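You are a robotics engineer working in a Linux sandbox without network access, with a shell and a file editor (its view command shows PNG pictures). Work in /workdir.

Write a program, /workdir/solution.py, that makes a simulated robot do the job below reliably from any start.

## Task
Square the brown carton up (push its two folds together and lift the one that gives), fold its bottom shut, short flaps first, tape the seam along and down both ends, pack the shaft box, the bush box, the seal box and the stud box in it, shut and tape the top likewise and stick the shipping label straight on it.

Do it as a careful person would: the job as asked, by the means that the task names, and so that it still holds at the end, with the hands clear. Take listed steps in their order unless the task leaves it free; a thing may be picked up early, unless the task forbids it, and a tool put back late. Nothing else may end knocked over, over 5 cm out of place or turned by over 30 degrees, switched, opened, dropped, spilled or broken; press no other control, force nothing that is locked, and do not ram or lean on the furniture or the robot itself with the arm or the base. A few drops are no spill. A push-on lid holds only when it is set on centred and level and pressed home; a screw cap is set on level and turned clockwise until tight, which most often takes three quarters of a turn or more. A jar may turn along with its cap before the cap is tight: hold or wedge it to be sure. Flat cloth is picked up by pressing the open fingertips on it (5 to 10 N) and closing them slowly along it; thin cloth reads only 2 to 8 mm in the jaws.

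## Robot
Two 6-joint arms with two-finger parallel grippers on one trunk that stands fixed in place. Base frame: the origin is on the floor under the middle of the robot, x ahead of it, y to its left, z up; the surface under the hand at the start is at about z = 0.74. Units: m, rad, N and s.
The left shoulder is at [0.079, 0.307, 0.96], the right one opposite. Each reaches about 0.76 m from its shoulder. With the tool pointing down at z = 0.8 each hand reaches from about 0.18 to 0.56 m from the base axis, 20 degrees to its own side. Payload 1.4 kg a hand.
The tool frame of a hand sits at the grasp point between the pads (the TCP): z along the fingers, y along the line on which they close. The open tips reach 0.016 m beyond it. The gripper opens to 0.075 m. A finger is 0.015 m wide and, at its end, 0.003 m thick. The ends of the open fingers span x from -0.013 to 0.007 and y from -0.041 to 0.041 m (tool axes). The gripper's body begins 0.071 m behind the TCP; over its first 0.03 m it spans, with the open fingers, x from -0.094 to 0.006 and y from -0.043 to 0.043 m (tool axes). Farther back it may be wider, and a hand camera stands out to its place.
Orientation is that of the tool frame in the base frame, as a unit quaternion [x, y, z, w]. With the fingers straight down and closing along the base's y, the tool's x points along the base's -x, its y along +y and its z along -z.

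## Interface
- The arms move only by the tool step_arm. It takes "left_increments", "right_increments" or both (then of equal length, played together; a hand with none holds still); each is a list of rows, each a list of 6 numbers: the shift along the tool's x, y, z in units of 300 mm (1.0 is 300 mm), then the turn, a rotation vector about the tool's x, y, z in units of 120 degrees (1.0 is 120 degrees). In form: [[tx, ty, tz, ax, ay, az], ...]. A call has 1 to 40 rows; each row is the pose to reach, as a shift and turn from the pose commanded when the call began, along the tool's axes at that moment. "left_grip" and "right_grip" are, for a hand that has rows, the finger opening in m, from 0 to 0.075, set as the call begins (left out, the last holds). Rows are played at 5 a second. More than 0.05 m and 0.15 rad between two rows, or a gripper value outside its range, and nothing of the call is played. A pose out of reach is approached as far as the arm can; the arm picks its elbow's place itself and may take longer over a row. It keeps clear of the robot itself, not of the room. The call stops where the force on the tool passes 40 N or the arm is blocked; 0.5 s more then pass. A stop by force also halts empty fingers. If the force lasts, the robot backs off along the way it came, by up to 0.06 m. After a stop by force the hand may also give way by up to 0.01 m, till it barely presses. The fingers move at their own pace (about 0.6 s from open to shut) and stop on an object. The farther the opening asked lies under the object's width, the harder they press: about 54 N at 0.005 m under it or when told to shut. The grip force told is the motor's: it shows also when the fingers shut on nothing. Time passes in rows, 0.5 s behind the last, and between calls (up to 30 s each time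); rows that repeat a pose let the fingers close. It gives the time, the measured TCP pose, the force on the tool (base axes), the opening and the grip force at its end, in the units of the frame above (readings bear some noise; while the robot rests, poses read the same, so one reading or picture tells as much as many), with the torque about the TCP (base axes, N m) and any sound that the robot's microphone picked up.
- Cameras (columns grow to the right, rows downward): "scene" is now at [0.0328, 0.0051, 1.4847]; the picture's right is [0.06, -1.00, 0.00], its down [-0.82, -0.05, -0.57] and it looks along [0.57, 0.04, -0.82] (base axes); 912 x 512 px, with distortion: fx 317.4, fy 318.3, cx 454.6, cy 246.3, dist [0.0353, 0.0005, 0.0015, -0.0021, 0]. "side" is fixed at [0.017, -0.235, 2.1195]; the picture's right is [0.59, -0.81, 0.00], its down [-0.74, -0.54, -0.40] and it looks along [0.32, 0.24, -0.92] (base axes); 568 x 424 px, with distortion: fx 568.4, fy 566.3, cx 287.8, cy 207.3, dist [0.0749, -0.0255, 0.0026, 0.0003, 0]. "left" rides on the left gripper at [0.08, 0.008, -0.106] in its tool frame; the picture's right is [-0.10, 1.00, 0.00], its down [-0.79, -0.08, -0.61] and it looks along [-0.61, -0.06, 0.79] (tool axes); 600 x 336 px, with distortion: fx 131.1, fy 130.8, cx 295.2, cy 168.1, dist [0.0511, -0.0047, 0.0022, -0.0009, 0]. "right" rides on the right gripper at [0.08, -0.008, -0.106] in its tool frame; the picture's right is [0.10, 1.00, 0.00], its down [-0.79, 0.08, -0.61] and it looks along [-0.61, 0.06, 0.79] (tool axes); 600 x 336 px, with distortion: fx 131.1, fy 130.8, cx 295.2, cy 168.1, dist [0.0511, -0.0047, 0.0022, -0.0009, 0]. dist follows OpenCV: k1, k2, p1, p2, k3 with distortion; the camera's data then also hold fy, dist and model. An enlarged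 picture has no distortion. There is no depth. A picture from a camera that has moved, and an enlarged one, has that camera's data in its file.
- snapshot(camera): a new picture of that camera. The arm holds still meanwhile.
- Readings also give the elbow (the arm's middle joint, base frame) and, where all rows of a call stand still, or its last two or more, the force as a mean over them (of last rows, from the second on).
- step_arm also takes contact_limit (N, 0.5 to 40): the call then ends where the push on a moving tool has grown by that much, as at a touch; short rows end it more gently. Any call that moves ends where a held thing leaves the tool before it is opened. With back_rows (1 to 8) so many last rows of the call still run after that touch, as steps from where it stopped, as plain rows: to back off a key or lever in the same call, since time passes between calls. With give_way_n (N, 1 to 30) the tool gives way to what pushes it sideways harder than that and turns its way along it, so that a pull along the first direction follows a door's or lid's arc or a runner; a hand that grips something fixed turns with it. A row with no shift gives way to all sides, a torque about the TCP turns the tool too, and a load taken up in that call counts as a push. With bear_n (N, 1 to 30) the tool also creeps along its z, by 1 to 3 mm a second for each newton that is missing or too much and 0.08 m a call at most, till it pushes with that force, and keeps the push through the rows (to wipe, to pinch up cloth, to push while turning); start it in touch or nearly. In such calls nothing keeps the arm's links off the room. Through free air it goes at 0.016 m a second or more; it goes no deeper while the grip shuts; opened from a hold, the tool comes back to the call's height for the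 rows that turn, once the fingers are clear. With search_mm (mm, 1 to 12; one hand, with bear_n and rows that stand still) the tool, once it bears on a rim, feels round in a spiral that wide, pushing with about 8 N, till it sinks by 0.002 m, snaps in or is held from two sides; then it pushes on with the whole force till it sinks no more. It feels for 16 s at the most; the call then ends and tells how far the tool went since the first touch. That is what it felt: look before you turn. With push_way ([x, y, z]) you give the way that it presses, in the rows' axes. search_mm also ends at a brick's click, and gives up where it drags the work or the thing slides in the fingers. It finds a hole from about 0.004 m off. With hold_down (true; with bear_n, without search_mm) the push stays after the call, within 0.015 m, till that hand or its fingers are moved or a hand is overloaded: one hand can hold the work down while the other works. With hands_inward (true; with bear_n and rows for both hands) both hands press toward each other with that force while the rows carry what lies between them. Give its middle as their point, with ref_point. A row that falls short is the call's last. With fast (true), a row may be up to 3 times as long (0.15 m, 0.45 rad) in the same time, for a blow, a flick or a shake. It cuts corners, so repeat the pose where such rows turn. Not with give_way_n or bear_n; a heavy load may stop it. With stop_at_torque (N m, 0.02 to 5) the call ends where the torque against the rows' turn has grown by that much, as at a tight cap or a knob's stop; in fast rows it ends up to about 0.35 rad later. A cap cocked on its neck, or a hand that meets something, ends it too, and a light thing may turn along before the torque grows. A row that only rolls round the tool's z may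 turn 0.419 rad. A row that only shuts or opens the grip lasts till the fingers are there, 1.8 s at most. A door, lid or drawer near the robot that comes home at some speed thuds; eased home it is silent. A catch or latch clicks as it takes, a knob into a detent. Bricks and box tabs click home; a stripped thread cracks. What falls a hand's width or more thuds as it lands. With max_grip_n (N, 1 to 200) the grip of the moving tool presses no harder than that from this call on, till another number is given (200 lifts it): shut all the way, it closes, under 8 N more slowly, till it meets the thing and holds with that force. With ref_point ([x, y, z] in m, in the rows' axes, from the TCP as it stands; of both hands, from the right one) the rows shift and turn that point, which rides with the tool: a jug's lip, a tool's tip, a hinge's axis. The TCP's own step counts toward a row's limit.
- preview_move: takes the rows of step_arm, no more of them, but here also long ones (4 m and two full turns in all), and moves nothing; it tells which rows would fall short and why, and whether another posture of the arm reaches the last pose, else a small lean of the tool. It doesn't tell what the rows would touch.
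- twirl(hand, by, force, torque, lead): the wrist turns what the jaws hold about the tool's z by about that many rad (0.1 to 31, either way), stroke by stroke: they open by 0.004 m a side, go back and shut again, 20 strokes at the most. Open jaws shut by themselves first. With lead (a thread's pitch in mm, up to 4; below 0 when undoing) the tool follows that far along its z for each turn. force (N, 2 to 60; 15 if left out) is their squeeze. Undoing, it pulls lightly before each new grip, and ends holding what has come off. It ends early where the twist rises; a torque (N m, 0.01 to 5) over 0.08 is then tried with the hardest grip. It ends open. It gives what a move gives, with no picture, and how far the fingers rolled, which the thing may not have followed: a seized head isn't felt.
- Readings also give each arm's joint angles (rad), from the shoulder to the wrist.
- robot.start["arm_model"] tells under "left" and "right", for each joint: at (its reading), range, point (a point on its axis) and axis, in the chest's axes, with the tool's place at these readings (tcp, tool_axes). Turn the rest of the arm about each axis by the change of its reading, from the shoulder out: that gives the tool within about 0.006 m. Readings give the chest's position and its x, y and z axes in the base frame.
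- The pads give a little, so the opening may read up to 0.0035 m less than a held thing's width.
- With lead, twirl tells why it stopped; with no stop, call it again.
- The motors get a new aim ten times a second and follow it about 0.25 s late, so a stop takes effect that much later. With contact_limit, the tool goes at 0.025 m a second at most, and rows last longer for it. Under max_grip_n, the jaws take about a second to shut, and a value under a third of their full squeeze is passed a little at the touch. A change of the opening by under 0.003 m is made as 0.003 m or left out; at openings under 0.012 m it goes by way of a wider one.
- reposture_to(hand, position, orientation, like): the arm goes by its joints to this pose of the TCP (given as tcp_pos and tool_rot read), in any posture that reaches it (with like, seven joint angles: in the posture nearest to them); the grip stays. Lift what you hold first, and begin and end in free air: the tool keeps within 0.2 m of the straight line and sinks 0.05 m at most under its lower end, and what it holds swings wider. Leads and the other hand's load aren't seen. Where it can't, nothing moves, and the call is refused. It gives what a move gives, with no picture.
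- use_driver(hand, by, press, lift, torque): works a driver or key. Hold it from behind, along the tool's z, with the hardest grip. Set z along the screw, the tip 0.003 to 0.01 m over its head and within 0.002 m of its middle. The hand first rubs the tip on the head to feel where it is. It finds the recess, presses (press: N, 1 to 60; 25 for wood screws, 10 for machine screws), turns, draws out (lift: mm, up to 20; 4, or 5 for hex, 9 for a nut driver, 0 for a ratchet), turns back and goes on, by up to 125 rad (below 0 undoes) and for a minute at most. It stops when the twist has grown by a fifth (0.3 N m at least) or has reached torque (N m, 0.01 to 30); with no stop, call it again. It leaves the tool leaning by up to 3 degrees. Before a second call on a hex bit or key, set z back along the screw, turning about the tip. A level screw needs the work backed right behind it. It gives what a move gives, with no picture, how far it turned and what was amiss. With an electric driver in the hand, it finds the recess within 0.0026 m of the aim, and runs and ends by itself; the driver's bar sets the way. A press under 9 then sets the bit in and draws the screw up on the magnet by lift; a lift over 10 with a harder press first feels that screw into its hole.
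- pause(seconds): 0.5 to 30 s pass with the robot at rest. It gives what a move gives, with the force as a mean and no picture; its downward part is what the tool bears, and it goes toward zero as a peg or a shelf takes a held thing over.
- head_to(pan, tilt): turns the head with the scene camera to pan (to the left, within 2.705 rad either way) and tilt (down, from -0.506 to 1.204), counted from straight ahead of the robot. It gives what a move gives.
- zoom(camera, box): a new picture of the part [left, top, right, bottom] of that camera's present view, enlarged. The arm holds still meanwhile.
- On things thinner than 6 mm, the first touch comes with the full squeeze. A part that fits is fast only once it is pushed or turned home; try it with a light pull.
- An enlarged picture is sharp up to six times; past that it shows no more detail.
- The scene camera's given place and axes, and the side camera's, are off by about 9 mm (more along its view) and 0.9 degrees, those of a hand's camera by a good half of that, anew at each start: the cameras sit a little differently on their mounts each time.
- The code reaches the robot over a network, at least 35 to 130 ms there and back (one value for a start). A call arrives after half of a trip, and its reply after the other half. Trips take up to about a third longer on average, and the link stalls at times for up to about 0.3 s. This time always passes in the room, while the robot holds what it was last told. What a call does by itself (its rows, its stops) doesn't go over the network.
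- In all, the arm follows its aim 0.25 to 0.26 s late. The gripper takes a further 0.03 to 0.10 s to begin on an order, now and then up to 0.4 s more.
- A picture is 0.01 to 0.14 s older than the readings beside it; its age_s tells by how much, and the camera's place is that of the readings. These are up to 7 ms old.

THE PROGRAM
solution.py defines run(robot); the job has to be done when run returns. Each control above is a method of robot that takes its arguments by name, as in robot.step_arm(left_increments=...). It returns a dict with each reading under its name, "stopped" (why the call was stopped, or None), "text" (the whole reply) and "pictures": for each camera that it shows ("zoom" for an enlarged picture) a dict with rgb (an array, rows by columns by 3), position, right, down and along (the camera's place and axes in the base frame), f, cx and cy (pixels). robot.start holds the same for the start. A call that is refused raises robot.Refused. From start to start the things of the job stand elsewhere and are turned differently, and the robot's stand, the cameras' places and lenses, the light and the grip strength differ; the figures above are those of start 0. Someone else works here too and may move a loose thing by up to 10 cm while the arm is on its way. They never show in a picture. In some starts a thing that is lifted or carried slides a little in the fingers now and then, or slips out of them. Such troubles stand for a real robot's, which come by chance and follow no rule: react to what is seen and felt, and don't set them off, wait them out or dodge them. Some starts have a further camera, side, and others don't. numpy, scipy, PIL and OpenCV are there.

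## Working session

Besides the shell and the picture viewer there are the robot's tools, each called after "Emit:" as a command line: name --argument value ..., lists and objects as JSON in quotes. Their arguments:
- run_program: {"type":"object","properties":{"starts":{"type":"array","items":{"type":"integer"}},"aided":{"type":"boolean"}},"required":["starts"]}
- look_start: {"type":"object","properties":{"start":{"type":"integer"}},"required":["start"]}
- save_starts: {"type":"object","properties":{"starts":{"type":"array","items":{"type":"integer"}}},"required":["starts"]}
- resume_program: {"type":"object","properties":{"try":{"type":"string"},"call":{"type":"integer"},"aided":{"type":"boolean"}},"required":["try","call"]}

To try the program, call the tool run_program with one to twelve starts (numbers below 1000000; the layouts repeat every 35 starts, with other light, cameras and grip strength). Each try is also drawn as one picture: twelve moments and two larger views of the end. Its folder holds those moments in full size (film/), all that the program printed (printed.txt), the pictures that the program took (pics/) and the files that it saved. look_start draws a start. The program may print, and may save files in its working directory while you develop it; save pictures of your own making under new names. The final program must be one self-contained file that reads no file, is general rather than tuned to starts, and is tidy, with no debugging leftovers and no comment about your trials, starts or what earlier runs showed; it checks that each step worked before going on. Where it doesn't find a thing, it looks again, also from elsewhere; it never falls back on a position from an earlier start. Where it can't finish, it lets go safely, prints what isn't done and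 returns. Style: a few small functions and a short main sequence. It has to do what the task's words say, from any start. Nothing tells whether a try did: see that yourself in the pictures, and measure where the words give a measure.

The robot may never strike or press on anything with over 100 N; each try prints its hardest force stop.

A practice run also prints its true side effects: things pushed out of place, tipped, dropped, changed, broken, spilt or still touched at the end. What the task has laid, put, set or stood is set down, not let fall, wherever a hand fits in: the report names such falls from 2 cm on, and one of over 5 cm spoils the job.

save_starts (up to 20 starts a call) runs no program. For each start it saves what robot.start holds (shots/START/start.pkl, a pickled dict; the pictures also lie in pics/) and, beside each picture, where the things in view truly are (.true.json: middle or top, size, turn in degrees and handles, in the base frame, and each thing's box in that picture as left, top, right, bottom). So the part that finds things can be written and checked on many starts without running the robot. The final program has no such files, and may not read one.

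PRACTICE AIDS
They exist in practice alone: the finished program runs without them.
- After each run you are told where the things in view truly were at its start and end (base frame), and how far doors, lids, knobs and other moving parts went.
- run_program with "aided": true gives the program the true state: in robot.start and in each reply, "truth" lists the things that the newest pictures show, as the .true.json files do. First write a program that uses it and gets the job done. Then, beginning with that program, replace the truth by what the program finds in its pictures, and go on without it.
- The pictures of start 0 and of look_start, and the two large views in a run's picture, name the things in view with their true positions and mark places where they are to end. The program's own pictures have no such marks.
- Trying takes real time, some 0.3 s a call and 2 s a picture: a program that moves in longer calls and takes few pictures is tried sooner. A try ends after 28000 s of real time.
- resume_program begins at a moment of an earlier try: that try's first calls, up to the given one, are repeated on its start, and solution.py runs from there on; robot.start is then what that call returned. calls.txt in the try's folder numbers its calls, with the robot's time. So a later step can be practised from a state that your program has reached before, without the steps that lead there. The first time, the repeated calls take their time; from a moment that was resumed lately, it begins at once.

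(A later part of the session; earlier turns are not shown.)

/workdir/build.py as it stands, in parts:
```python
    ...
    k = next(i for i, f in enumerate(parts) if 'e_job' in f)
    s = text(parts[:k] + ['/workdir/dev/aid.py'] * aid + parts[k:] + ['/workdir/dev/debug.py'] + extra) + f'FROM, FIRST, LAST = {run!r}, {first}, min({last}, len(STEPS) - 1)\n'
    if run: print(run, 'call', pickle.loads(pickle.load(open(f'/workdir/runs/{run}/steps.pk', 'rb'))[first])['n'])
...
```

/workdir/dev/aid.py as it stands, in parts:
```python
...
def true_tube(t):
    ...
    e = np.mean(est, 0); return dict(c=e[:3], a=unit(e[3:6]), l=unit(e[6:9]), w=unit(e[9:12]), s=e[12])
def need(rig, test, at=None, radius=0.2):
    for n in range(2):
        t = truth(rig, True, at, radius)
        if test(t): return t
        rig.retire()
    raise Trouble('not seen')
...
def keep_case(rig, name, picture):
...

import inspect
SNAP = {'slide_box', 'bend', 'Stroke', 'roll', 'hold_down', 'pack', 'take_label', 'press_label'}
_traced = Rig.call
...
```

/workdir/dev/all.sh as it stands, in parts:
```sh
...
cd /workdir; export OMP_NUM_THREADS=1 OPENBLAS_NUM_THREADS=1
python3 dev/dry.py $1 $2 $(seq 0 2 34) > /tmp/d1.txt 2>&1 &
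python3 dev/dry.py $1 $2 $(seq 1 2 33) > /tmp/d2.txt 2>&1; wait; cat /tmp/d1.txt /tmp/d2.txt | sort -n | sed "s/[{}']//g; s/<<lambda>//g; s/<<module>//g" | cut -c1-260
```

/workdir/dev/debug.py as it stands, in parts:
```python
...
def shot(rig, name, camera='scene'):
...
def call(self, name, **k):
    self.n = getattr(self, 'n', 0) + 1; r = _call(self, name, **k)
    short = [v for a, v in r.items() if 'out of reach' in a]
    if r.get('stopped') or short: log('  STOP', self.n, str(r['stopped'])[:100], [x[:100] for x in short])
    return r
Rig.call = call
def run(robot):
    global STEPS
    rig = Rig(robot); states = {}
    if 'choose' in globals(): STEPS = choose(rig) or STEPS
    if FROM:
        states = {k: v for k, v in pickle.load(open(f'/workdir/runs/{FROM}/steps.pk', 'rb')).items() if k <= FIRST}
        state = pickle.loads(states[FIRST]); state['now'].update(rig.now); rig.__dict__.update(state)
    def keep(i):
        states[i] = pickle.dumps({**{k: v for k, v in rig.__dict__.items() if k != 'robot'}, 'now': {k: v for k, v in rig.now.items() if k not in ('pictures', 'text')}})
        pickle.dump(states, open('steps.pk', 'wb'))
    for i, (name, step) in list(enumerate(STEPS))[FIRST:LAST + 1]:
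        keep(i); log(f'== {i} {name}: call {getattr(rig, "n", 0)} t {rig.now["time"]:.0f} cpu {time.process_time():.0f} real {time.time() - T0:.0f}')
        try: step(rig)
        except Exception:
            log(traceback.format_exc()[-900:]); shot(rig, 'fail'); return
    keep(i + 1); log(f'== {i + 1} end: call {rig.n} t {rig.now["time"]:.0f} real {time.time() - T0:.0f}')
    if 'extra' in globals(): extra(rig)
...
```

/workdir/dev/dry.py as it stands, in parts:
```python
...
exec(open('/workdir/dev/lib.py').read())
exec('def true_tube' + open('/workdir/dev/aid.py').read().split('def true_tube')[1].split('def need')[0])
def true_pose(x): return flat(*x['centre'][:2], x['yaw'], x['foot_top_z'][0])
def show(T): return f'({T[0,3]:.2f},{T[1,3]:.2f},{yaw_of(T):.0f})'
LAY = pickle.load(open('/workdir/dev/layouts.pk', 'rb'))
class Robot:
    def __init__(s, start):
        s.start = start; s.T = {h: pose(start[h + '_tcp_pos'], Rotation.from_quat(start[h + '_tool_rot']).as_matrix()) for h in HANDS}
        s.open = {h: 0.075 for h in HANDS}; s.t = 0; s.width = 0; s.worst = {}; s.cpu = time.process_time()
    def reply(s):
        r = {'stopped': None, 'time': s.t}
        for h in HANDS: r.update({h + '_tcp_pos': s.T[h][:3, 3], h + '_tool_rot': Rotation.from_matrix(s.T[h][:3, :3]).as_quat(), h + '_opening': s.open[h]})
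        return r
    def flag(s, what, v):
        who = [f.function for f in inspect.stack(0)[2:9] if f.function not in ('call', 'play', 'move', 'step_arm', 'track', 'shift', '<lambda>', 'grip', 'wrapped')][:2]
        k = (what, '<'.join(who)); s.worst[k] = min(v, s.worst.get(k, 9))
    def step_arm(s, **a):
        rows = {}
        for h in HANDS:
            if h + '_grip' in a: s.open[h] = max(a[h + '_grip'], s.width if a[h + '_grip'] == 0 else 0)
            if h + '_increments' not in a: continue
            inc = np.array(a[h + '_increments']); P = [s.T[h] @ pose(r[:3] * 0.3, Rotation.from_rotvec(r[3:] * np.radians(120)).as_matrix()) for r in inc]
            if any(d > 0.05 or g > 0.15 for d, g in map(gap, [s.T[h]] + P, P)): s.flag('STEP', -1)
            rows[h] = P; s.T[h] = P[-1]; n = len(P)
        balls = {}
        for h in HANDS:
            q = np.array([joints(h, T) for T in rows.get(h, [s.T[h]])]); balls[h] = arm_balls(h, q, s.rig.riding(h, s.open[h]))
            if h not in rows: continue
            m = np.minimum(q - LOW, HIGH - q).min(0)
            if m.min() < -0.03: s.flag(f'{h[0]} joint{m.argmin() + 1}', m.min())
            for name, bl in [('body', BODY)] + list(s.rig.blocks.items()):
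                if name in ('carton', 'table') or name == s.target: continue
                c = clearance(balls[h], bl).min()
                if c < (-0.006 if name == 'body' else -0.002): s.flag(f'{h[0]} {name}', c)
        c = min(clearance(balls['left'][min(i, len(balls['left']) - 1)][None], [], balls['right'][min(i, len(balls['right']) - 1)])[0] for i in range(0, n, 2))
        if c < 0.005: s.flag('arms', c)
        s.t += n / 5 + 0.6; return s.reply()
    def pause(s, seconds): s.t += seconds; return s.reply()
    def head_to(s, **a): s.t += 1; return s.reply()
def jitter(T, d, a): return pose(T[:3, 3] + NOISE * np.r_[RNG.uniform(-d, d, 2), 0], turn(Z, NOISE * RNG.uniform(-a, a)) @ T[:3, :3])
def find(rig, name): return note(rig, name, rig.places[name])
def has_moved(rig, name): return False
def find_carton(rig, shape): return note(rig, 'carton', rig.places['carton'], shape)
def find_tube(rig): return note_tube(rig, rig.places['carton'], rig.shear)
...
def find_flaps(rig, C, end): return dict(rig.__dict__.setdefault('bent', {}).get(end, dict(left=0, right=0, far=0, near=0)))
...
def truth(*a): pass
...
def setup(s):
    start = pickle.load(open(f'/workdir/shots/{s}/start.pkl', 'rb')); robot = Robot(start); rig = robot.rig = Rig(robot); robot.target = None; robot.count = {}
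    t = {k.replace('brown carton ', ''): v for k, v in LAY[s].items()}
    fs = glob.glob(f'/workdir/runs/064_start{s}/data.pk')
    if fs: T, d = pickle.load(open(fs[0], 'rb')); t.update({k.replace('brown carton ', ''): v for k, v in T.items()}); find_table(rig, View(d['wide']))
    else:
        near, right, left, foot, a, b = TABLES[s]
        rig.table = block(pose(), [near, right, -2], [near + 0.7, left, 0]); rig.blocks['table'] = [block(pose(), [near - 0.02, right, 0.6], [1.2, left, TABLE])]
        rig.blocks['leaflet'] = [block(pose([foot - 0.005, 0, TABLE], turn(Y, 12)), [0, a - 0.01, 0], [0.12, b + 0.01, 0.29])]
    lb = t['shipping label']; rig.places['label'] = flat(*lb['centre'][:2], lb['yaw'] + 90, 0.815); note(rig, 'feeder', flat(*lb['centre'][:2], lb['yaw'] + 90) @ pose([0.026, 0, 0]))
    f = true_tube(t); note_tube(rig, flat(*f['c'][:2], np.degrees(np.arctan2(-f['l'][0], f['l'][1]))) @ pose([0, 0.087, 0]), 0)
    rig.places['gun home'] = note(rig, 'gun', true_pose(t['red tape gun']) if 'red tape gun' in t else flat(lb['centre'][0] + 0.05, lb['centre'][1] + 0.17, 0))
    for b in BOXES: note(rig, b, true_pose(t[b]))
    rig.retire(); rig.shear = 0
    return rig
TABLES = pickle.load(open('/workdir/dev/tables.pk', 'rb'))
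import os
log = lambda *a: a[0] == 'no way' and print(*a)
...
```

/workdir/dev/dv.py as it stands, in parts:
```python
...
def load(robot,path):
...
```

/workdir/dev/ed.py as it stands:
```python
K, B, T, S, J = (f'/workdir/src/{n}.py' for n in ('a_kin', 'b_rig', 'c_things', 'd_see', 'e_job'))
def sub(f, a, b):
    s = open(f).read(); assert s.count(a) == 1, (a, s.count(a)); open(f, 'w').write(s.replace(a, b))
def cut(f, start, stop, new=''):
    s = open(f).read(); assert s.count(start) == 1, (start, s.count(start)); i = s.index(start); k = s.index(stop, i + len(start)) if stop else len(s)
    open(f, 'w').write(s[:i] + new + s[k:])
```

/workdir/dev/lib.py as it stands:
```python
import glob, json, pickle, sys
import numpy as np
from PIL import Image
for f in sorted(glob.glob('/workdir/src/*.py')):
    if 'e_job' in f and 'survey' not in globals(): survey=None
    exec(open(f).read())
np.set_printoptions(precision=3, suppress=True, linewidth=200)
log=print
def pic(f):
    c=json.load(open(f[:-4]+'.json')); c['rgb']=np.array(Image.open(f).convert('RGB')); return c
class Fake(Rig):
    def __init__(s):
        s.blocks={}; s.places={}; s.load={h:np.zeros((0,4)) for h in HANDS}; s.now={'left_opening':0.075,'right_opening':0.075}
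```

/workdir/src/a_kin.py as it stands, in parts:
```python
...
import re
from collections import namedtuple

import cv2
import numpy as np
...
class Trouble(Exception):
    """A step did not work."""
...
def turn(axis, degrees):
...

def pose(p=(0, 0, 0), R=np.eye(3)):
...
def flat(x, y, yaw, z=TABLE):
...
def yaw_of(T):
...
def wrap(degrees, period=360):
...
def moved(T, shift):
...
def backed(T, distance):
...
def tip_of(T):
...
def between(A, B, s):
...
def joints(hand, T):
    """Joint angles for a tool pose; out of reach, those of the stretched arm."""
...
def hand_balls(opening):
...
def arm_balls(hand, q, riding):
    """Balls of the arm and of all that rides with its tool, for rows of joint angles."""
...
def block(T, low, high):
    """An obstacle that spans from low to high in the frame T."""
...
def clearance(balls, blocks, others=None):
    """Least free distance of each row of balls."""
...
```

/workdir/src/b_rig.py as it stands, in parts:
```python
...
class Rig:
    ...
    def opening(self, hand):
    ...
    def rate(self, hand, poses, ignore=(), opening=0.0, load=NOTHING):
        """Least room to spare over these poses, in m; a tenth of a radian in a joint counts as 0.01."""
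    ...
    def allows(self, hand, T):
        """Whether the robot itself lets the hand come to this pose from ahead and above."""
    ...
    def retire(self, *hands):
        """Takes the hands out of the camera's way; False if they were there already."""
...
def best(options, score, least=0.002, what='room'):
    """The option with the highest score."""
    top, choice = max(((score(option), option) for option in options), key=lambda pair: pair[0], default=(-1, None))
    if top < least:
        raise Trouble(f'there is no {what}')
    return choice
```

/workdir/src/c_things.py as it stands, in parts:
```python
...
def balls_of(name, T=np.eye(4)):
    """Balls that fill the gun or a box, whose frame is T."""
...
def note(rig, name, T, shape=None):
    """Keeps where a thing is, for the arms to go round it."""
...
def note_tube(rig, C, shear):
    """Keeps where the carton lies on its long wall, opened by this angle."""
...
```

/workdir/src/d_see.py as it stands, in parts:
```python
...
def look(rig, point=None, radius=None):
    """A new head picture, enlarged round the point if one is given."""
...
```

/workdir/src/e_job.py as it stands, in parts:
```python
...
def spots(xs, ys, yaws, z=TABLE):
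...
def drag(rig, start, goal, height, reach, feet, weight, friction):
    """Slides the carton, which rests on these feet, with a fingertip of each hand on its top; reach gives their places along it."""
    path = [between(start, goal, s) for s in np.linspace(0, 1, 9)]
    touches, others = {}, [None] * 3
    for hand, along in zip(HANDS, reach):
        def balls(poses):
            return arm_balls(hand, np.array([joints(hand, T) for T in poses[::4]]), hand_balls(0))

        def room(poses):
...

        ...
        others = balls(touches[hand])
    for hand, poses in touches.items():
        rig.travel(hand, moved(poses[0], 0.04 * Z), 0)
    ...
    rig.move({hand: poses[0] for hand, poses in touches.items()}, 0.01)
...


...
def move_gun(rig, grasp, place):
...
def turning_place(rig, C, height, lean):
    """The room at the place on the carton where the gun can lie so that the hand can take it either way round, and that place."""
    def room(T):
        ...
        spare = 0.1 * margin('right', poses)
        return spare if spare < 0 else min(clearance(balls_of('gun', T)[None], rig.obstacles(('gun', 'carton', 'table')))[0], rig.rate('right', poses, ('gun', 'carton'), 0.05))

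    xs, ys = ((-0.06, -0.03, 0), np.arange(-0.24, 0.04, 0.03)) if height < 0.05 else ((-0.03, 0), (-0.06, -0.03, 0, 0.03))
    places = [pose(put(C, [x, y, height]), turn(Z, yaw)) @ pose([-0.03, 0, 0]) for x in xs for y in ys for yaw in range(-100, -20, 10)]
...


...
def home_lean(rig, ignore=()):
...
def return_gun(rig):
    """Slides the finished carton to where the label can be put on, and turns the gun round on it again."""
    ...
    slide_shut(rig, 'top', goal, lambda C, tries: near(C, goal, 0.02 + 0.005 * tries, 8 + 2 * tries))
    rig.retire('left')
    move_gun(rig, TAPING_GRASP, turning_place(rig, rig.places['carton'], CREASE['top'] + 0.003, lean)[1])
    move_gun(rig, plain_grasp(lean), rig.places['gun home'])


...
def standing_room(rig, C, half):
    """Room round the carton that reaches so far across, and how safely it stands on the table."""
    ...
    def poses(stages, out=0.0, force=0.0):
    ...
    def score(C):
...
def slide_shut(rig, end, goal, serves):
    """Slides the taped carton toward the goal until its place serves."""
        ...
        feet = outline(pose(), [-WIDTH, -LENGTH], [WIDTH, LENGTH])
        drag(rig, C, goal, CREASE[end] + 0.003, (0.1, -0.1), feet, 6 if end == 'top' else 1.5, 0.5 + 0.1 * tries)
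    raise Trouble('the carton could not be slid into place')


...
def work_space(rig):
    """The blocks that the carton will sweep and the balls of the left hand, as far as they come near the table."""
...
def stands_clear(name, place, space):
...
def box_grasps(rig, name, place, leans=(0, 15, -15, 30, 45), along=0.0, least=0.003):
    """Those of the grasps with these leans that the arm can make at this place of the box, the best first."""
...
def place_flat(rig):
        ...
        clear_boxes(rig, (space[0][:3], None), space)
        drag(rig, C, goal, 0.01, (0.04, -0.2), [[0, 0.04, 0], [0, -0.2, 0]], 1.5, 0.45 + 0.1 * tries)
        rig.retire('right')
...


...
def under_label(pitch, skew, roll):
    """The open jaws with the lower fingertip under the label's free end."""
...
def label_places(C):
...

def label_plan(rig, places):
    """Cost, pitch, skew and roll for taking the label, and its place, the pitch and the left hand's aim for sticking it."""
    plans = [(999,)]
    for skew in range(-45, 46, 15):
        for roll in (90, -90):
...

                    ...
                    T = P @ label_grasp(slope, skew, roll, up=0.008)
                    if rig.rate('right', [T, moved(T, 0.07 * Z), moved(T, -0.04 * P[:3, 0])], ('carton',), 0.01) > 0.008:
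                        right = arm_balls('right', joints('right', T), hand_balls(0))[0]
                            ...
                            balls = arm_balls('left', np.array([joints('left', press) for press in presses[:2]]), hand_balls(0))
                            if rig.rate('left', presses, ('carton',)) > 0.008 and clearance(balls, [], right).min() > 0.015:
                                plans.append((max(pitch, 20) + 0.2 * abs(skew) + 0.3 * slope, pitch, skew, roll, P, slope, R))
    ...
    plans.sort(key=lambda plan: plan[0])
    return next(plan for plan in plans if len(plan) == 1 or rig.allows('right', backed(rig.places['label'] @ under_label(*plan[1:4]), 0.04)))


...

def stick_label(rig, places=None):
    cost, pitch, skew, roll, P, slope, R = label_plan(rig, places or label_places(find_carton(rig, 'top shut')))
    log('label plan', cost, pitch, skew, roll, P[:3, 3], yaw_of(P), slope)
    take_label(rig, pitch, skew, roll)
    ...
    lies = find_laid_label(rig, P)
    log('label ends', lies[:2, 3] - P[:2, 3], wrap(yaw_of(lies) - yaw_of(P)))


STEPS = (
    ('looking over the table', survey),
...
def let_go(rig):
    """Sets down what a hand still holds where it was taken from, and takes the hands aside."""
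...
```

```bash
cd /workdir; cp dev/aid.py dev/aid_old.py; python3 - <<'EOF'
s = open('dev/aid.py').read()
head = s[:s.index('def need(rig')]
trace = s[s.index('import inspect\nSNAP'):]
trace = trace.replace("SNAP = {'slide_box', 'bend', 'Stroke', 'roll', 'hold_down', 'pack', 'take_label', 'press_label'}", "SNAP = {'bend', 'roll', 'hold_down', 'lower_box', 'take_label', 'press_label', 'turn_over', 'leave'}")
mid = '''def true_pose(x): return flat(*x['centre'][:2], x['yaw'], x['foot_top_z'][0])
def flaps(t): return ' '.join(f"{''.join(w[0] for w in k.split())}={x['now']:.0f}" for k, x in sorted(t.items()) if 'now' in x and abs(x['now']) > 2)
def true_flaps(rig, C, end):
    out = {}
    for k, x in rig.seen.items():
        if k.endswith(end + ' flap'):
            p = put(np.linalg.inv(C), x['pivot'])
            if p[2] > 0.05 and np.linalg.norm(p[:2]) < 0.14: out[('left' if p[1] > 0 else 'right') if k[0] in 'lr' else ('far' if p[0] > 0 else 'near')] = x['now']
    return out
def true_carton(rig, lying=False):
    f = true_tube(rig.seen); C = flat(*f['c'][:2], np.degrees(np.arctan2(-f['l'][0], f['l'][1])))
    return (C @ pose([0, 0.087 * np.cos(np.radians(f['s'])), 0]) if lying else C), f
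def true_shear(rig):
    f = true_tube(truth(rig)); return round(f['s'], 1) if f else -1
def off(A, B, period=180): return np.round(np.r_[1000 * (A - B)[:3, 3], wrap(yaw_of(A) - yaw_of(B), period)], 1)
def bad(e, mm, deg): return np.linalg.norm(e[:3]) > mm or abs(e[3]) > deg
def attempt(f, *a):
    try: return f(*a)
    except Trouble as t: log('  VISION trouble', t)
def show(T): return f'({T[0, 3]:.3f} {T[1, 3]:.3f} {yaw_of(T):.0f})'
_find, _tube, _carton, _held, _label, _laid, _moved, _packed, _share, _roller = find, find_tube, find_carton, find_held_carton, find_label, find_laid_label, has_moved, is_packed, taped_share, find_roller
def find(rig, name):
    T = attempt(_find, rig, name); x = rig.seen.get('red tape gun' if name == 'gun' else name)
    if x is None:
        log(name, 'no truth', T is not None and show(T))
        if T is None: raise Trouble('not found')
        return T
    e = None if T is None else off(T, true_pose(x), 360 if name == 'gun' else 180); log(name, show(true_pose(x)), x['tilt'], 'off', e)
    if T is None or bad(e, 18, 12): log('  VISION BAD', name, rig.n); return note(rig, name, true_pose(x))
    return T
def find_tube(rig):
    r = attempt(_tube, rig); C, f = true_carton(rig, True); e = r and off(r[0], C); log('tube', show(C), round(f['s'], 1), 'off', e, r and round(r[1] - f['s'], 1))
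    if abs(f['a'][2]) > 0.3: raise Trouble('carton not lying')
    if r is None or bad(e, 18, 6) or abs(r[1] - f['s']) > 10: log('  VISION BAD tube', rig.n); return note_tube(rig, C, f['s'])
    return r
def find_carton(rig, shape):
    T = attempt(_carton, rig, shape); C, f = true_carton(rig); e = None if T is None else off(T, C); end = shape.split()[0]
    a = true_flaps(rig, C, end); mine = {k: round(v) for k, v in getattr(rig, 'flaps', {}).items()}
    log('carton', shape, show(C), round(f['c'][2], 3), round(f['s']), 'off', e, {k: round(v) for k, v in a.items()}, list(mine.values()))
    if abs(f['s'] - 90) > 16 or (abs(f['a'][2]) > 0.95) != (shape != 'tipped'): raise Trouble('carton truly in a wrong state')
    if T is None or bad(e, 16, 6): log('  VISION BAD', shape, rig.n); T = note(rig, 'carton', C, shape); rig.flaps = {k: a.get(k, 0) for k in ('left', 'right', 'far', 'near')}
    elif end in CREASE and 'shut' not in shape:
        for k, v in a.items():
            if abs(v - rig.flaps[k]) > 16 and not (k in HANDS and max(a.get('far', 0), a.get('near', 0)) > 30 and min(v, rig.flaps[k]) > 76): log('  VISION BAD flap', k, rig.n); rig.flaps[k] = v
    return T
def find_held_carton(rig, end):
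    T = _held(rig, end); C = true_carton(rig)[0]; e = off(T, C); log('held', show(C), 'off', e)
    if bad(e, 16, 6): log('  VISION BAD held', rig.n); return note(rig, 'carton', C, end + ' shut')
    return T
def true_label(rig, z): x = rig.seen['shipping label']; return flat(*x['centre'][:2], x['yaw'] + 90, z), x
def find_label(rig):
    T = attempt(_label, rig); F = true_label(rig, 0.815)[0]; e = None if T is None else off(T, F, 360); log('label', show(F), 'off', e)
    if T is None or bad(e, 15, 10): log('  VISION BAD label', rig.n); note(rig, 'feeder', moved(F, 0.026 * F[:3, 0] - 0.075 * Z)); rig.places['label'] = T = F
    return T
def find_laid_label(rig, P):
    T = attempt(_laid, rig, P); F, x = true_label(rig, P[2, 3]); e = None if T is None else off(T, F); log('laid', show(F), x['tilt'], x['foot_top_z'], 'off', e, 'true from aim', off(F, P))
    if T is None or bad(e, 15, 8): log('  VISION BAD laid', rig.n); return F @ pose(R=turn(Z, 180 * (abs(wrap(yaw_of(F) - yaw_of(P))) > 90)))
    return T
def has_moved(rig, hand, name):
    r = _moved(rig, hand, name); x = rig.seen.get('red tape gun' if name == 'gun' else name); d = x and round(1000 * gap(true_pose(x), rig.places[name])[0]); log('has_moved', name, r, d)
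    if x and r != (d > 22): log('  VISION BAD moved', rig.n)
    return r or bool(x) and d > 22
def is_packed(rig, C, name):
    r = _packed(rig, C, name); keep_case(rig, 'packed ' + name, rig.left_picture, C); case(rig, 'packed', put(C, 0.05 * Z), 0.2); K = true_carton(rig)[0]
    for n in BOXES: log('  in', n, put(np.linalg.inv(K), rig.seen[n]['centre']), round(wrap(rig.seen[n]['yaw'] - yaw_of(K), 180)), rig.seen[n]['tilt'])
    p = put(np.linalg.inv(K), rig.seen[name]['centre']); true = abs(p[0]) < WIDTH and abs(p[1]) < LENGTH; log('is_packed', name, r, true, 'carton moved', off(K, C))
    if r != true: log('  VISION BAD packed', rig.n)
    return r or true
def taped_share(rig, C, end):
    r = _share(rig, C, end); keep_case(rig, 'taped', rig.picture, C); a = true_flaps(rig, C, end); log('taped share', round(r, 2), a)
    return max(r, min(a.get('far', 0), a.get('near', 0)) > 80)
def true_gun(rig):
    G = rig.at('right') @ np.linalg.inv(TAPING_GRASP)
    x = truth(rig).get('red tape gun')
    if not x: return None
    c = put(G, [0, 0, 0.029]); h = put(G, [-0.0935, -0.0168, 0.029])
    R = Rotation.align_vectors([np.subtract(x['handles'][0], x['centre']), G[:3, 2]], [h - c, G[:3, 2]], weights=[100, 0.001])[0].as_matrix()
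    return np.array(x['centre']) + R @ (put(G, ROLLER) - c), put(G, ROLLER)
def find_roller(rig, guess):
    r = _roller(rig, guess); keep_case(rig, 'roller', rig.picture, guess); g = true_gun(rig)
    if g and r: log('   roller off', np.round(1000 * r[0] @ (r[1] - g[0])))
    return r
def turn_report(rig, stage):
    f = true_tube(truth(rig)); C, p, a = stage
    return f and (put(np.linalg.inv(C), f['c']), round(f['s']), 'axis', C[:3, :3].T @ f['a'], [put(np.linalg.inv(C), tip_of(rig.at(h))) - p for h in HANDS])
def roller_report(rig, C, end):
    g = true_gun(rig); t = truth(rig, False); f = true_tube(t)
    if g is None: return ''
    mm = lambda p: ((put(np.linalg.inv(C), p) - (CREASE[end] + 0.0035) * Z) * 1000).round().astype(int).tolist()
    return f"true {mm(g[0])} read {mm(g[1])} box {mm(f['c'])[:2] if f else ''}"
def case(rig, name, point, radius):
    look(rig, np.asarray(point, float), radius)
    keep_case(rig, name, rig.picture)
'''
open('dev/aid.py', 'w').write(head + mid + '\n' + trace)

d = open('dev/debug.py').read()
d = d.replace('''    short = [v''', '''    for camera, picture in (r.get('pictures') or {}).items():
        self.picture = picture
        if camera == 'left': self.left_picture = picture
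    short = [v''')
d = d.replace('''def run(robot):
    global STEPS
    rig = Rig(robot); states = {}''', '''def keep_case(rig, name, picture, extra=None):
    with open('cases.pk', 'ab') as f: pickle.dump((name, rig.n, picture, dict(getattr(rig, 'seen', {})), {h: (rig.at(h), rig.opening(h)) for h in HANDS}, extra, (rig.mount, rig.grey)), f)
def keep_match(looks, view, values, quality, shown):
    name = next(k for k, v in LOOKS.items() if v is looks); keep_case(RIG, 'fit ' + name, RIG.picture, (values, quality, shown)); return f'{name} @{RIG.n}'
def keep_plate(*a): return ''
for _name in ('truth', 'flaps', 'true_shear', 'turn_report', 'roller_report'): globals().setdefault(_name, lambda *a: '')
def run(robot):
    global STEPS, RIG
    RIG = rig = Rig(robot); states = {}''')
d = d.replace("if k != 'robot'}", "if k not in ('robot', 'picture', 'left_picture')}")
d = d.replace('''            log(traceback.format_exc()[-900:]); shot(rig, 'fail'); return
''', '''            log(traceback.format_exc()[-900:]); shot(rig, f'fail{i}')
            try: let_go(rig)
            except Exception: log(traceback.format_exc()[-400:]); return
            if i < 9: return
''')
open('dev/debug.py', 'w').write(d)

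s = open('dev/dry.py').read()
s = s.replace(".split('def need')[0])", ".split('def true_pose')[0])")
s = s.replace("def has_moved(rig, name): return False", "def has_moved(rig, hand, name): return False")
s = s.replace("def find_carton(rig, shape): return note(rig, 'carton', rig.places['carton'], shape)", "def find_carton(rig, shape): rig.flaps = find_flaps(rig, None, shape.split()[0]); return note(rig, 'carton', rig.places['carton'], shape)\ndef find_held_carton(rig, end): return find_carton(rig, end + ' shut')\ndef is_packed(*a): return True\ndef taped_share(*a): return 1\ndef find_laid_label(rig, P): return P")
i = s.index("    fs = glob.glob"); k = s.index("    lb = t['shipping label']")
s = s[:i] + '''    fs = glob.glob(f'/workdir/runs/064_start{s}/data.pk')
    if fs: T, d = pickle.load(open(fs[0], 'rb')); t.update({k.replace('brown carton ', ''): v for k, v in T.items()})
    near, right, left, foot, a, b = TABLES2[s]
    if s not in (0, 1, 2, 3, 4, 5, 7, 8, 10, 12, 13, 14, 19, 21, 23, 24, 25, 26, 34): right = left - 1.29; a, b = TABLES[s][4:] if s in TABLES else (-0.22, 0.22)
    rig.table = block(pose(), [near, right, -2], [near + 0.7, left, 0]); rig.blocks['table'] = [block(pose(), [near - 0.02, right, 0.6], [1.2, left, TABLE])]
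    rig.blocks['leaflet'] = [block(pose([foot - 0.005, 0, TABLE], turn(Y, 12)), [0, a - 0.01, 0], [0.12, b + 0.01, 0.29])]
''' + s[k:]
s = s.replace("TABLES = pickle.load(open('/workdir/dev/tables.pk', 'rb'))", "TABLES, TABLES2 = (pickle.load(open(f'/workdir/dev/tables{k}.pk', 'rb')) for k in ('', '2'))")
open('dev/dry.py', 'w').write(s)
EOF
sed -i "s/for f in sorted(glob.glob('\/workdir\/src\/\*.py')):/for f in sorted(glob.glob('\/workdir\/src\/*.py')):/" dev/lib.py
python3 -c "
import pickle
for k in ('','2'):
    T=pickle.load(open(f'/workdir/dev/tables{k}.pk','rb')); print(type(T), len(T))
"; (OMP_NUM_THREADS=1 python3 dev/dry.py 1 17 5 10 13 12 6 > /tmp/a1.txt 2>&1 & OMP_NUM_THREADS=1 python3 dev/dry.py 1 17 23 7 29 25 18 > /tmp/a2.txt 2>&1; wait; cat /tmp/a1.txt /tmp/a2.txt | cut -c1-400)
```

```text
<class 'dict'> 35
<class 'dict'> 35
5 t 125 cpu 17 {'gun': 2, 'drag': 1, 'bush': 2, 'stud': 1} (0.42,0.15,11) (0.48,0.06,8) (0.48,0.06,8) (0.45,-0.06,60) FAIL 2 the shaft box cannot be moved @shift_box<<lambda><persist<clear_boxes 
10 t 877 cpu 27 {'gun': 4, 'drag': 2, 'stud': 2, 'swin': 2, 'slid': 2, 'shaf': 1, 'bush': 1, 'seal': 1} (0.42,0.15,11) (0.45,0.03,4) (0.45,0.03,4) (0.48,-0.06,67) FAIL 16 there is no room @best<drag<slide_shut r feeder -0.003 turn_over<upend
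13 t 924 cpu 30 {'gun': 4, 'drag': 4, 'seal': 2, 'swin': 8, 'bush': 3, 'slid': 2, 'shaf': 1, 'stud': 1} (0.42,0.15,11) (0.45,0.09,13) (0.45,0.09,13) (0.48,-0.06,67) FAIL 16 there is no room @best<drag<slide_shut r feeder -0.006 meet_folds<crack_open; arms 0.002 insist<leave
12 t 841 cpu 25 {'gun': 4, 'seal': 2, 'drag': 2, 'shaf': 2, 'bush': 2, 'swin': 2, 'stud': 1} (0.38,0.15,11) (0.42,0.03,5) (0.42,0.03,5) (0.42,-0.09,53) FAIL 16 there is no room @best<return_gun<<module> arms -0.008 insist<roll
6 t 984 cpu 27 {'gun': 6, 'seal': 2, 'drag': 3, 'shaf': 2, 'swin': 2, 'bush': 2, 'slid': 1, 'stud': 1} (0.44,0.03,5) (0.48,0.03,4) (0.48,0.03,4) (0.42,-0.09,53)  r body -0.034 travel<set_down; r body -0.038 set_down<carry; r body -0.038 release<set_down; r body -0.022 travel<pick; r body -0.046 pick<take_gun; r feeder -0.006 meet_folds<crack_open; l body -0.011 slide_box<pull_box
23 t 927 cpu 27 {'gun': 4, 'drag': 4, 'seal': 2, 'swin': 4, 'slid': 1, 'shaf': 2, 'bush': 1, 'stud': 1} (0.42,0.18,11) (0.42,0.15,20) (0.42,0.08,0) (0.48,-0.06,67) FAIL 16 there is no room @best<drag<slide_shut 
7 t 870 cpu 29 {'gun': 4, 'slid': 2, 'drag': 2, 'bush': 2, 'shaf': 2, 'swin': 2, 'seal': 2, 'stud': 1} (0.46,0.03,5) (0.45,0.00,0) (0.45,0.00,0) (0.45,-0.06,60) FAIL 16 there is no room @best<drag<slide_shut r gun -0.014 meet_folds<crack_open
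29 t 950 cpu 30 {'gun': 6, 'drag': 3, 'bush': 2, 'seal': 2, 'swin': 2, 'slid': 1, 'shaf': 1, 'stud': 1} (0.46,0.03,5) (0.45,0.00,0) (0.45,0.00,0) (0.45,-0.06,60)  r gun -0.011 meet_folds<crack_open
25 t 973 cpu 29 {'gun': 6, 'drag': 3, 'shaf': 2, 'bush': 2, 'stud': 2, 'swin': 2, 'slid': 1, 'seal': 1} (0.40,0.15,11) (0.45,0.00,0) (0.45,0.00,0) (0.42,-0.09,53)  arms -0.008 insist<roll
18 t 48 cpu 7 {'gun': 2} (0.38,0.09,5) (0.39,0.03,8) (0.42,0.04,0) (0.39,-0.09,67) FAIL 2 the shaft box cannot be moved @shift_box<<lambda><persist<clear_boxes r body -0.006 pick<take_gun
```

```bash
cd /workdir; cat > /tmp/dbg.py <<'EOF'
import sys, pickle, os
sys.argv = ['x']; __name__ = 'dbg'
exec(open('/workdir/dev/dry.py').read())
NOISE = 1
def upto(s, n):
    global RNG
    fn = f'/tmp/state_{s}_{n}.pk'; RNG = np.random.default_rng(s); rig = setup(s)
    if os.path.exists(fn):
        d, T = pickle.load(open(fn, 'rb')); rig.__dict__.update(d); rig.robot.T = T; return rig
    for name, step in STEPS[1:n]: step(rig)
    pickle.dump(({k: v for k, v in rig.__dict__.items() if k != 'robot'}, rig.robot.T), open(fn, 'wb')); return rig
EOF
cat > /tmp/t1.py <<'EOF'
A = __import__('sys').argv[1:]
exec(open('/tmp/dbg.py').read())
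for s in map(int, A):
    rig = upto(s, 16)
    print(s, 'carton', show(rig.places['carton']), 'gun', show(rig.places['gun']), 'home', show(rig.places['gun home']), 'feeder', show(rig.places['feeder']), 'edge', rig.table[0][0,3]-rig.table[1][0], 'leaflet', rig.blocks['leaflet'][0][0][:2,3])
    def drag(rig, start, goal, height, reach, *a):
        print(' drag', show(start), show(goal))
        path = [between(start, goal, s) for s in np.linspace(0, 1, 9)]
        for hand, along in zip(HANDS, reach):
            res = [(round(rig.rate(hand, [moved(T, up * Z) for T in [tip(put(T, [0, along, height]), aim(-azimuth * SIGN[hand], lean)) for T in path][::4] for up in (0.01, 0.04)], ('carton',)), 3), lean, azimuth) for lean in (25, 10, 37) for azimuth in (45, 20, 70, 0)]
            print('  ', hand, sorted(res)[::-1][:5])
        raise Trouble('x')
    try: return_gun(rig)
    except Trouble as e: print(' ', e)
EOF
export OMP_NUM_THREADS=1; python3 /tmp/t1.py 10 13 12 > /tmp/a1.txt 2>&1 & python3 /tmp/t1.py 23 7 6 > /tmp/a2.txt 2>&1; wait; cat /tmp/a1.txt /tmp/a2.txt
```

```text
10 carton (0.51,0.06,67) gun (0.37,-0.63,75) home (0.53,-0.25,2) feeder (0.49,-0.41,0) edge 0.32400000000000007 leaflet [0.892 0.062]
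 drag (0.51,0.06,67) (0.44,0.05,0)
   left [(np.float64(0.094), 37, 70), (np.float64(0.093), 25, 20), (np.float64(0.089), 25, 45), (np.float64(0.088), 37, 45), (np.float64(0.086), 25, 0)]
   right [(np.float64(-0.02), 37, 70), (np.float64(-0.02), 37, 45), (np.float64(-0.02), 37, 20), (np.float64(-0.02), 37, 0), (np.float64(-0.02), 25, 70)]
  x
 drag (0.51,0.20,-12) (0.42,0.13,11)
   left [(np.float64(0.02), 25, 70), (np.float64(0.02), 25, 45), (np.float64(0.02), 25, 20), (np.float64(0.02), 25, 0), (np.float64(0.02), 10, 70)]
   right [(np.float64(0.02), 25, 70), (np.float64(0.02), 25, 45), (np.float64(0.02), 25, 20), (np.float64(0.02), 25, 0), (np.float64(0.02), 10, 70)]
Traceback (most recent call last):
  File "/tmp/t1.py", line 4, in <module>
    rig = upto(s, 16)
  File "<string>", line 10, in upto
  File "<string>", line 1064, in <lambda>
  File "<string>", line 909, in place_flat
  File "/tmp/t1.py", line 12, in drag
    raise Trouble('x')
dbg.Trouble: x
23 carton (0.51,0.06,67) gun (0.40,-0.51,135) home (0.58,-0.15,-3) feeder (0.52,-0.32,-12) edge 0.32000000000000006 leaflet [0.9   0.174]
 drag (0.51,0.06,67) (0.48,0.05,90)
   left [(np.float64(0.099), 37, 70), (np.float64(0.092), 25, 45), (np.float64(0.079), 25, 70), (np.float64(0.078), 37, 45), (np.float64(0.071), 25, 20)]
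   right [(np.float64(-0.02), 37, 70), (np.float64(-0.02), 37, 45), (np.float64(-0.02), 37, 20), (np.float64(-0.02), 37, 0), (np.float64(-0.02), 25, 70)]
  x
 drag (0.46,0.05,0) (0.46,0.01,5)
   left [(np.float64(0.02), 25, 70), (np.float64(0.02), 25, 45), (np.float64(0.02), 25, 20), (np.float64(0.02), 25, 0), (np.float64(0.02), 10, 70)]
   right [(np.float64(0.02), 25, 70), (np.float64(0.02), 25, 45), (np.float64(0.02), 25, 20), (np.float64(0.02), 25, 0), (np.float64(0.02), 10, 70)]
Traceback (most recent call last):
  File "/tmp/t1.py", line 4, in <module>
    rig = upto(s, 16)
  File "<string>", line 10, in upto
  File "<string>", line 1064, in <lambda>
  File "<string>", line 909, in place_flat
  File "/tmp/t1.py", line 12, in drag
    raise Trouble('x')
dbg.Trouble: x
```

```bash
cd /workdir; cat > /tmp/e2.py <<'EOF'
exec(open('/workdir/dev/ed.py').read())
cut(J, "def drag(rig", "    for hand, poses in touches.items():", '''def drag(rig, start, goal, points, feet, weight, friction):
    """Slides the carton, which rests on these feet, with a fingertip of each hand on its top, at the first of its points that serves."""
    path = [between(start, goal, s) for s in np.linspace(0, 1, 9)]
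    touches, others = {}, [None] * 3
    for hand in HANDS:
        def balls(poses):
            return arm_balls(hand, np.array([joints(hand, T) for T in poses[::4]]), hand_balls(0))

        def room(poses):
            apart = min(clearance(mine[None], [], theirs)[0] for mine, theirs in zip(balls(poses), others))
            return min(0.012, apart - 0.01, rig.rate(hand, [moved(T, up * Z) for T in poses[::4] for up in (0.01, 0.04)], ('carton',)))

        touches[hand] = best([[tip(put(T, point), aim(-azimuth * SIGN[hand], lean)) for T in path]
                              for point in points[hand] for lean in (25, 10, 37) for azimuth in (45, 20, 70, 0)], room, -0.005)
        others = balls(touches[hand])
''')
sub(J, '''        drag(rig, C, goal, CREASE[end] + 0.003, (0.1, -0.1), feet, 6 if end == 'top' else 1.5, 0.5 + 0.1 * tries)''',
'''        points = {hand: [[x, y * SIGN[hand], CREASE[end] + 0.003] for x, y in ((0, 0.1), (-0.06, 0.095), (-0.06, 0.06), (-0.06, 0.03))] for hand in HANDS}
        drag(rig, C, goal, points, feet, 6 if end == 'top' else 1.5, 0.5 + 0.1 * tries)''')
sub(J, "drag(rig, C, goal, 0.01, (0.04, -0.2), [[0, 0.04, 0], [0, -0.2, 0]], 1.5, 0.45 + 0.1 * tries)",
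 "drag(rig, C, goal, {'left': [[0, 0.04, 0.01]], 'right': [[0, -0.2, 0.01]]}, [[0, 0.04, 0], [0, -0.2, 0]], 1.5, 0.45 + 0.1 * tries)")
sub(B, "top, choice = max(((score(option), option) for option in options), key=lambda pair: pair[0], default=(-1, None))", "top, choice = max(((score(option), option) for option in options), key=lambda pair: pair[0], default=(-1, None))") 
EOF
python3 /tmp/e2.py; cat > /tmp/t1.py <<'EOF'
A = __import__('sys').argv[1:]
exec(open('/tmp/dbg.py').read())
for s in map(int, A):
    rig = upto(s, 16)
    print(s, 'carton', show(rig.places['carton']), 'gun', show(rig.places['gun']), 'home', show(rig.places['gun home']), 'feeder', show(rig.places['feeder']), 'edge', round(rig.table[0][0,3]-rig.table[1][0],3), 'leaflet', rig.blocks['leaflet'][0][0][:2,3])
    lean, home = home_lean(rig, ('carton',)), balls_of('gun', rig.places['gun home'])[None]
    if s == 12:
      for C in spots((0.40, 0.44, 0.48), (0.05, 0.09, 0.13), (25, 0, 90)):
        print('  ', show(C), round(standing_room(rig, C, 0.1), 3), round(clearance(home, [block(C, *SHAPES['top shut'][0])])[0], 3), round(turning_place(rig, C, CREASE['top'] + 0.003, lean)[0], 3))
    try: return_gun(rig); print(show(rig.places['carton']), rig.robot.worst)
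    except Trouble as e: print(' ', e)
EOF
export OMP_NUM_THREADS=1; python3 /tmp/t1.py 10 13 12 > /tmp/a1.txt 2>&1 & python3 /tmp/t1.py 23 7 6 > /tmp/a2.txt 2>&1; wait; cat /tmp/a1.txt /tmp/a2.txt
```

```text
10 carton (0.51,0.06,67) gun (0.37,-0.63,75) home (0.53,-0.25,2) feeder (0.49,-0.41,0) edge 0.324 leaflet [0.892 0.062]
(0.45,0.04,2) {}
13 carton (0.51,0.06,67) gun (0.37,-0.51,75) home (0.59,-0.17,-4) feeder (0.58,-0.35,23) edge 0.324 leaflet [0.86  0.144]
(0.44,0.05,-3) {('r feeder', 'meet_folds<crack_open'): np.float64(-0.006043454950678935), ('arms', 'insist<leave'): np.float64(0.00225641856876016)}
12 carton (0.45,-0.06,45) gun (0.40,-0.51,-165) home (0.47,-0.17,-9) feeder (0.28,-0.39,-34) edge 0.192 leaflet [0.668 0.216]
   (0.40,0.05,25) 0.041 0.048 0.03
   (0.40,0.05,0) 0.084 0.04 0.029
   (0.40,0.05,90) 0.059 0.069 0.023
   (0.40,0.09,25) 0.041 0.087 0.022
   (0.40,0.09,0) 0.084 0.079 0.021
   (0.40,0.09,90) 0.059 0.109 0.014
   (0.40,0.13,25) 0.041 0.127 0.008
   (0.40,0.13,0) 0.084 0.117 0.01
   (0.40,0.13,90) 0.059 0.149 -0.009
   (0.44,0.05,25) 0.005 0.046 0.025
   (0.44,0.05,0) 0.044 0.034 0.028
   (0.44,0.05,90) 0.02 0.069 0.021
   (0.44,0.09,25) 0.002 0.082 0.014
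   (0.44,0.09,0) 0.044 0.074 0.018
   (0.44,0.09,90) 0.02 0.109 0.007
   (0.44,0.13,25) 0.002 0.118 -0.009
   (0.44,0.13,0) 0.044 0.114 0.001
   (0.44,0.13,90) 0.02 0.149 -0.02
   (0.48,0.05,25) -0.003 0.029 0.017
   (0.48,0.05,0) 0.005 0.034 0.021
   (0.48,0.05,90) -0.019 0.069 0.013
   (0.48,0.09,25) -0.035 0.065 0.002
   (0.48,0.09,0) 0.005 0.074 0.009
   (0.48,0.09,90) -0.019 0.109 -0.02
   (0.48,0.13,25) -0.037 0.102 -0.02
   (0.48,0.13,0) 0.005 0.114 -0.02
   (0.48,0.13,90) -0.019 0.149 -0.02
  there is no room
23 carton (0.51,0.06,67) gun (0.40,-0.51,135) home (0.58,-0.15,-3) feeder (0.52,-0.32,-12) edge 0.32 leaflet [0.9   0.174]
(0.49,0.05,88) {}
7 carton (0.51,0.06,67) gun (0.58,-0.54,-90) home (0.48,-0.35,2) feeder (0.44,-0.51,0) edge 0.272 leaflet [ 0.844 -0.04 ]
(0.45,0.05,0) {('r gun', 'meet_folds<crack_open'): np.float64(-0.014049503116646213)}
6 carton (0.48,0.00,60) gun (0.40,-0.51,-165) home (0.46,-0.20,8) feeder (0.33,-0.38,22) edge 0.22 leaflet [0.748 0.173]
(0.45,0.05,-2) {('r body', 'travel<set_down'): np.float64(-0.03438894461344062), ('r body', 'set_down<carry'): np.float64(-0.03826303033691063), ('r body', 'release<set_down'): np.float64(-0.03826303033691063), ('r body', 'travel<pick'): np.float64(-0.02199999999999996), ('r body', 'pick<take_gun'): np.float64(-0.046487614460254255), ('r feeder', 'meet_folds<crack_open'): np.float64(-0.006365502381395664), ('l body', 'slide_box<pull_box'): np.float64(-0.010966421297455991)}
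```

```bash
cd /workdir; cat > /tmp/t2.py <<'EOF'
exec(open('/tmp/dbg.py').read())
for s in range(35):
    rig = setup(s); lean = home_lean(rig); r, T = turning_place(rig, rig.places['carton'], 0.012, lean)
    if r < 0.012: print(s, show(rig.places['carton']), lean, round(r, 3), show(T), 'gun', show(rig.places['gun']), 'edge', round(rig.table[0][0,3]-rig.table[1][0],3))
EOF
cat > /tmp/t3.py <<'EOF'
exec(open('/tmp/dbg.py').read())
rig = upto(12, 16)
for C in spots((0.40, 0.44), (0.05, 0.09), (25, 0, 90)):
    p = label_plan(rig, label_places(C)); print(show(C), p[:4])
EOF
export OMP_NUM_THREADS=1; python3 /tmp/t2.py > /tmp/a1.txt 2>&1 & python3 /tmp/t3.py > /tmp/a2.txt 2>&1; wait; cat /tmp/a1.txt /tmp/a2.txt
```

```text
6 (0.36,0.22,-14) 15 -0.001 (0.26,0.05,-50) gun (0.46,-0.20,8) edge 0.22
(0.40,0.05,25) (999,)
(0.40,0.05,0) (60.0, 45, -30, -90)
(0.40,0.05,90) (999,)
(0.40,0.09,25) (999,)
(0.40,0.09,0) (60.0, 45, -30, -90)
(0.40,0.09,90) (999,)
(0.44,0.05,25) (999,)
(0.44,0.05,0) (999,)
(0.44,0.05,90) (999,)
(0.44,0.09,25) (999,)
(0.44,0.09,0) (60.0, 45, -30, -90)
(0.44,0.09,90) (999,)
```

```bash
cd /workdir; cat > /tmp/e3.py <<'EOF'
exec(open('/workdir/dev/ed.py').read())
sub(J, "        return spare if spare < 0 else min(clearance(balls_of('gun', T)", "        return spare - 0.05 if spare < 0 else min(clearance(balls_of('gun', T)")
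sub(J, "((-0.06, -0.03, 0), np.arange(-0.24, 0.04, 0.03))", "(np.arange(-0.06, 0.07, 0.03), np.arange(-0.24, 0.04, 0.03))")
cut(J, "    lean, home = home_lean(rig, ('carton',)), balls_of", "    rig.retire('left')\n    move_gun(rig, TAPING_GRASP, turning", '''    def serves(C, least):
        apart = clearance(balls_of('gun', rig.places['gun home'])[None], [block(C, *SHAPES['top shut'][0])])[0]
        return (min(standing_room(rig, C, 0.1), apart - 0.02) > least and turning_place(rig, C, CREASE['top'] + 0.003, lean)[0] > least
                and label_plan(rig, label_places(C), least))

    lean = home_lean(rig, ('carton',))
    goals = [C for yaw in (25, 0, 90) for C in islice((C for C in spots((0.44, 0.48, 0.41), (0.05, 0.09, 0.13), [yaw]) if serves(C, 0.011)), 1)]
    goal = best(goals, lambda C: 200 - label_plan(rig, label_places(C), 0.011)[0])
    slide_shut(rig, 'top', goal, lambda C, tries: near(C, goal, 0.03 + 0.005 * tries, 10 + 2 * tries) and serves(C, 0.005 - 0.002 * tries))
''')
sub(K, "from collections import namedtuple\n", "from collections import namedtuple\nfrom itertools import islice\n")
sub(J, "def label_plan(rig, places):", "def label_plan(rig, places, least):")
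sub(J, "    plans = [(999,)]\n", "    plans = []\n")
sub(J, "('carton',), 0.01) > 0.008:", "('carton',), 0.01) > least:")
sub(J, "if rig.rate('left', presses, ('carton',)) > 0.008 and", "if rig.rate('left', presses, ('carton',)) > least and")
sub(J, "    return next(plan for plan in plans if len(plan) == 1 or rig.allows('right', backed(rig.places['label'] @ under_label(*plan[1:4]), 0.04)))",
       "    return next((plan for plan in plans if rig.allows('right', backed(rig.places['label'] @ under_label(*plan[1:4]), 0.04))), None)")
sub(J, '''def stick_label(rig, places=None):
    cost, pitch, skew, roll, P, slope, R = label_plan(rig, places or label_places(find_carton(rig, 'top shut')))
''', '''def stick_label(rig):
    places = label_places(find_carton(rig, 'top shut'))
    plan = label_plan(rig, places, 0.008) or label_plan(rig, places, -0.002)
    if not plan:
        raise Trouble('the label cannot be brought to the carton')
    cost, pitch, skew, roll, P, slope, R = plan
''')
sub(J, '''    log('label ends', lies[:2, 3] - P[:2, 3], wrap(yaw_of(lies) - yaw_of(P)))
''', '''    log('label ends', lies[:2, 3] - P[:2, 3], wrap(yaw_of(lies) - yaw_of(P)))
    if not near(lies, P, 0.03, 8):
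        raise Trouble('the label sits askew')
''')
EOF
python3 /tmp/e3.py; cat > /tmp/t4.py <<'EOF'
A = __import__('sys').argv[1:]
exec(open('/tmp/dbg.py').read())
os.environ['V']='1'
for s in map(int, A):
    rig = upto(s, 2); print(s, 'carton', show(rig.places['carton']), 'edge', round(rig.table[0][0,3]-rig.table[1][0],3), 'left', round(rig.table[0][1,3]+rig.table[1][1],3), 'leaflet', rig.blocks['leaflet'][0][0][:2,3], rig.blocks['leaflet'][0][1])
    print('  ', [(n[:4], show(rig.places[n])) for n in BOXES])
    try: STEPS[2][1](rig)
    except Trouble as e: print(' ', e)
    print('  ', [(n[:4], show(rig.places[n])) for n in BOXES], [(k, show(rig.places[k])) for k in ('carton', 'squaring', 'station', 'bench')])
    space = work_space(rig); B = rig.places['shaft box']
    print('  clear', [round(clearance(balls_of('shaft box', B)[None], [b])[0], 3) for b in space[0]], stands_clear('shaft box', B, ([], space[1])), len(box_grasps(rig, 'shaft box', B)))
EOF
export OMP_NUM_THREADS=1; python3 /tmp/t4.py 5 > /tmp/a1.txt 2>&1 & python3 /tmp/t4.py 18 > /tmp/a2.txt 2>&1; wait; cat /tmp/a1.txt /tmp/a2.txt
```

```text
5 carton (0.44,0.14,13) edge 0.272 left 0.658 leaflet [0.848 0.116] [0.06  0.224 0.145]
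   [('shaf', '(0.66,0.22,71)'), ('bush', '(0.47,0.37,55)'), ('seal', '(0.59,0.42,-35)'), ('stud', '(0.37,0.35,-140)')]
  the shaft box cannot be moved
   [('shaf', '(0.66,0.22,71)'), ('bush', '(0.65,0.35,0)'), ('seal', '(0.59,0.42,-35)'), ('stud', '(0.32,0.38,90)')] [('carton', '(0.43,0.14,11)'), ('squaring', '(0.42,0.15,11)'), ('station', '(0.48,0.06,8)'), ('bench', '(0.48,0.06,8)')]
  clear [np.float64(0.047), np.float64(0.052), np.float64(0.057), np.float64(0.041), np.float64(0.041), np.float64(0.115), np.float64(0.115), np.float64(0.177), np.float64(0.177), np.float64(0.057), np.float64(-0.004), np.float64(-0.051)] 0.10791101638463507 0
18 carton (0.36,0.15,0) edge 0.188 left 0.654 leaflet [0.64  0.109] [0.06  0.22  0.145]
   [('shaf', '(0.56,0.18,-11)'), ('bush', '(0.57,0.33,-44)'), ('seal', '(0.41,0.44,-8)'), ('stud', '(0.22,0.32,86)')]
  the shaft box cannot be moved
   [('shaf', '(0.56,0.18,-11)'), ('bush', '(0.57,0.33,-44)'), ('seal', '(0.41,0.44,-8)'), ('stud', '(0.22,0.32,86)')] [('carton', '(0.36,0.15,0)'), ('squaring', '(0.38,0.09,5)'), ('station', '(0.39,0.03,8)'), ('bench', '(0.42,0.04,0)')]
  clear [np.float64(0.007), np.float64(-0.001), np.float64(-0.006), np.float64(0.026), np.float64(-0.023), np.float64(0.105), np.float64(0.083), np.float64(0.17), np.float64(0.17), np.float64(-0.006), np.float64(-0.019), np.float64(-0.051)] 0.07266212667133157 0
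```

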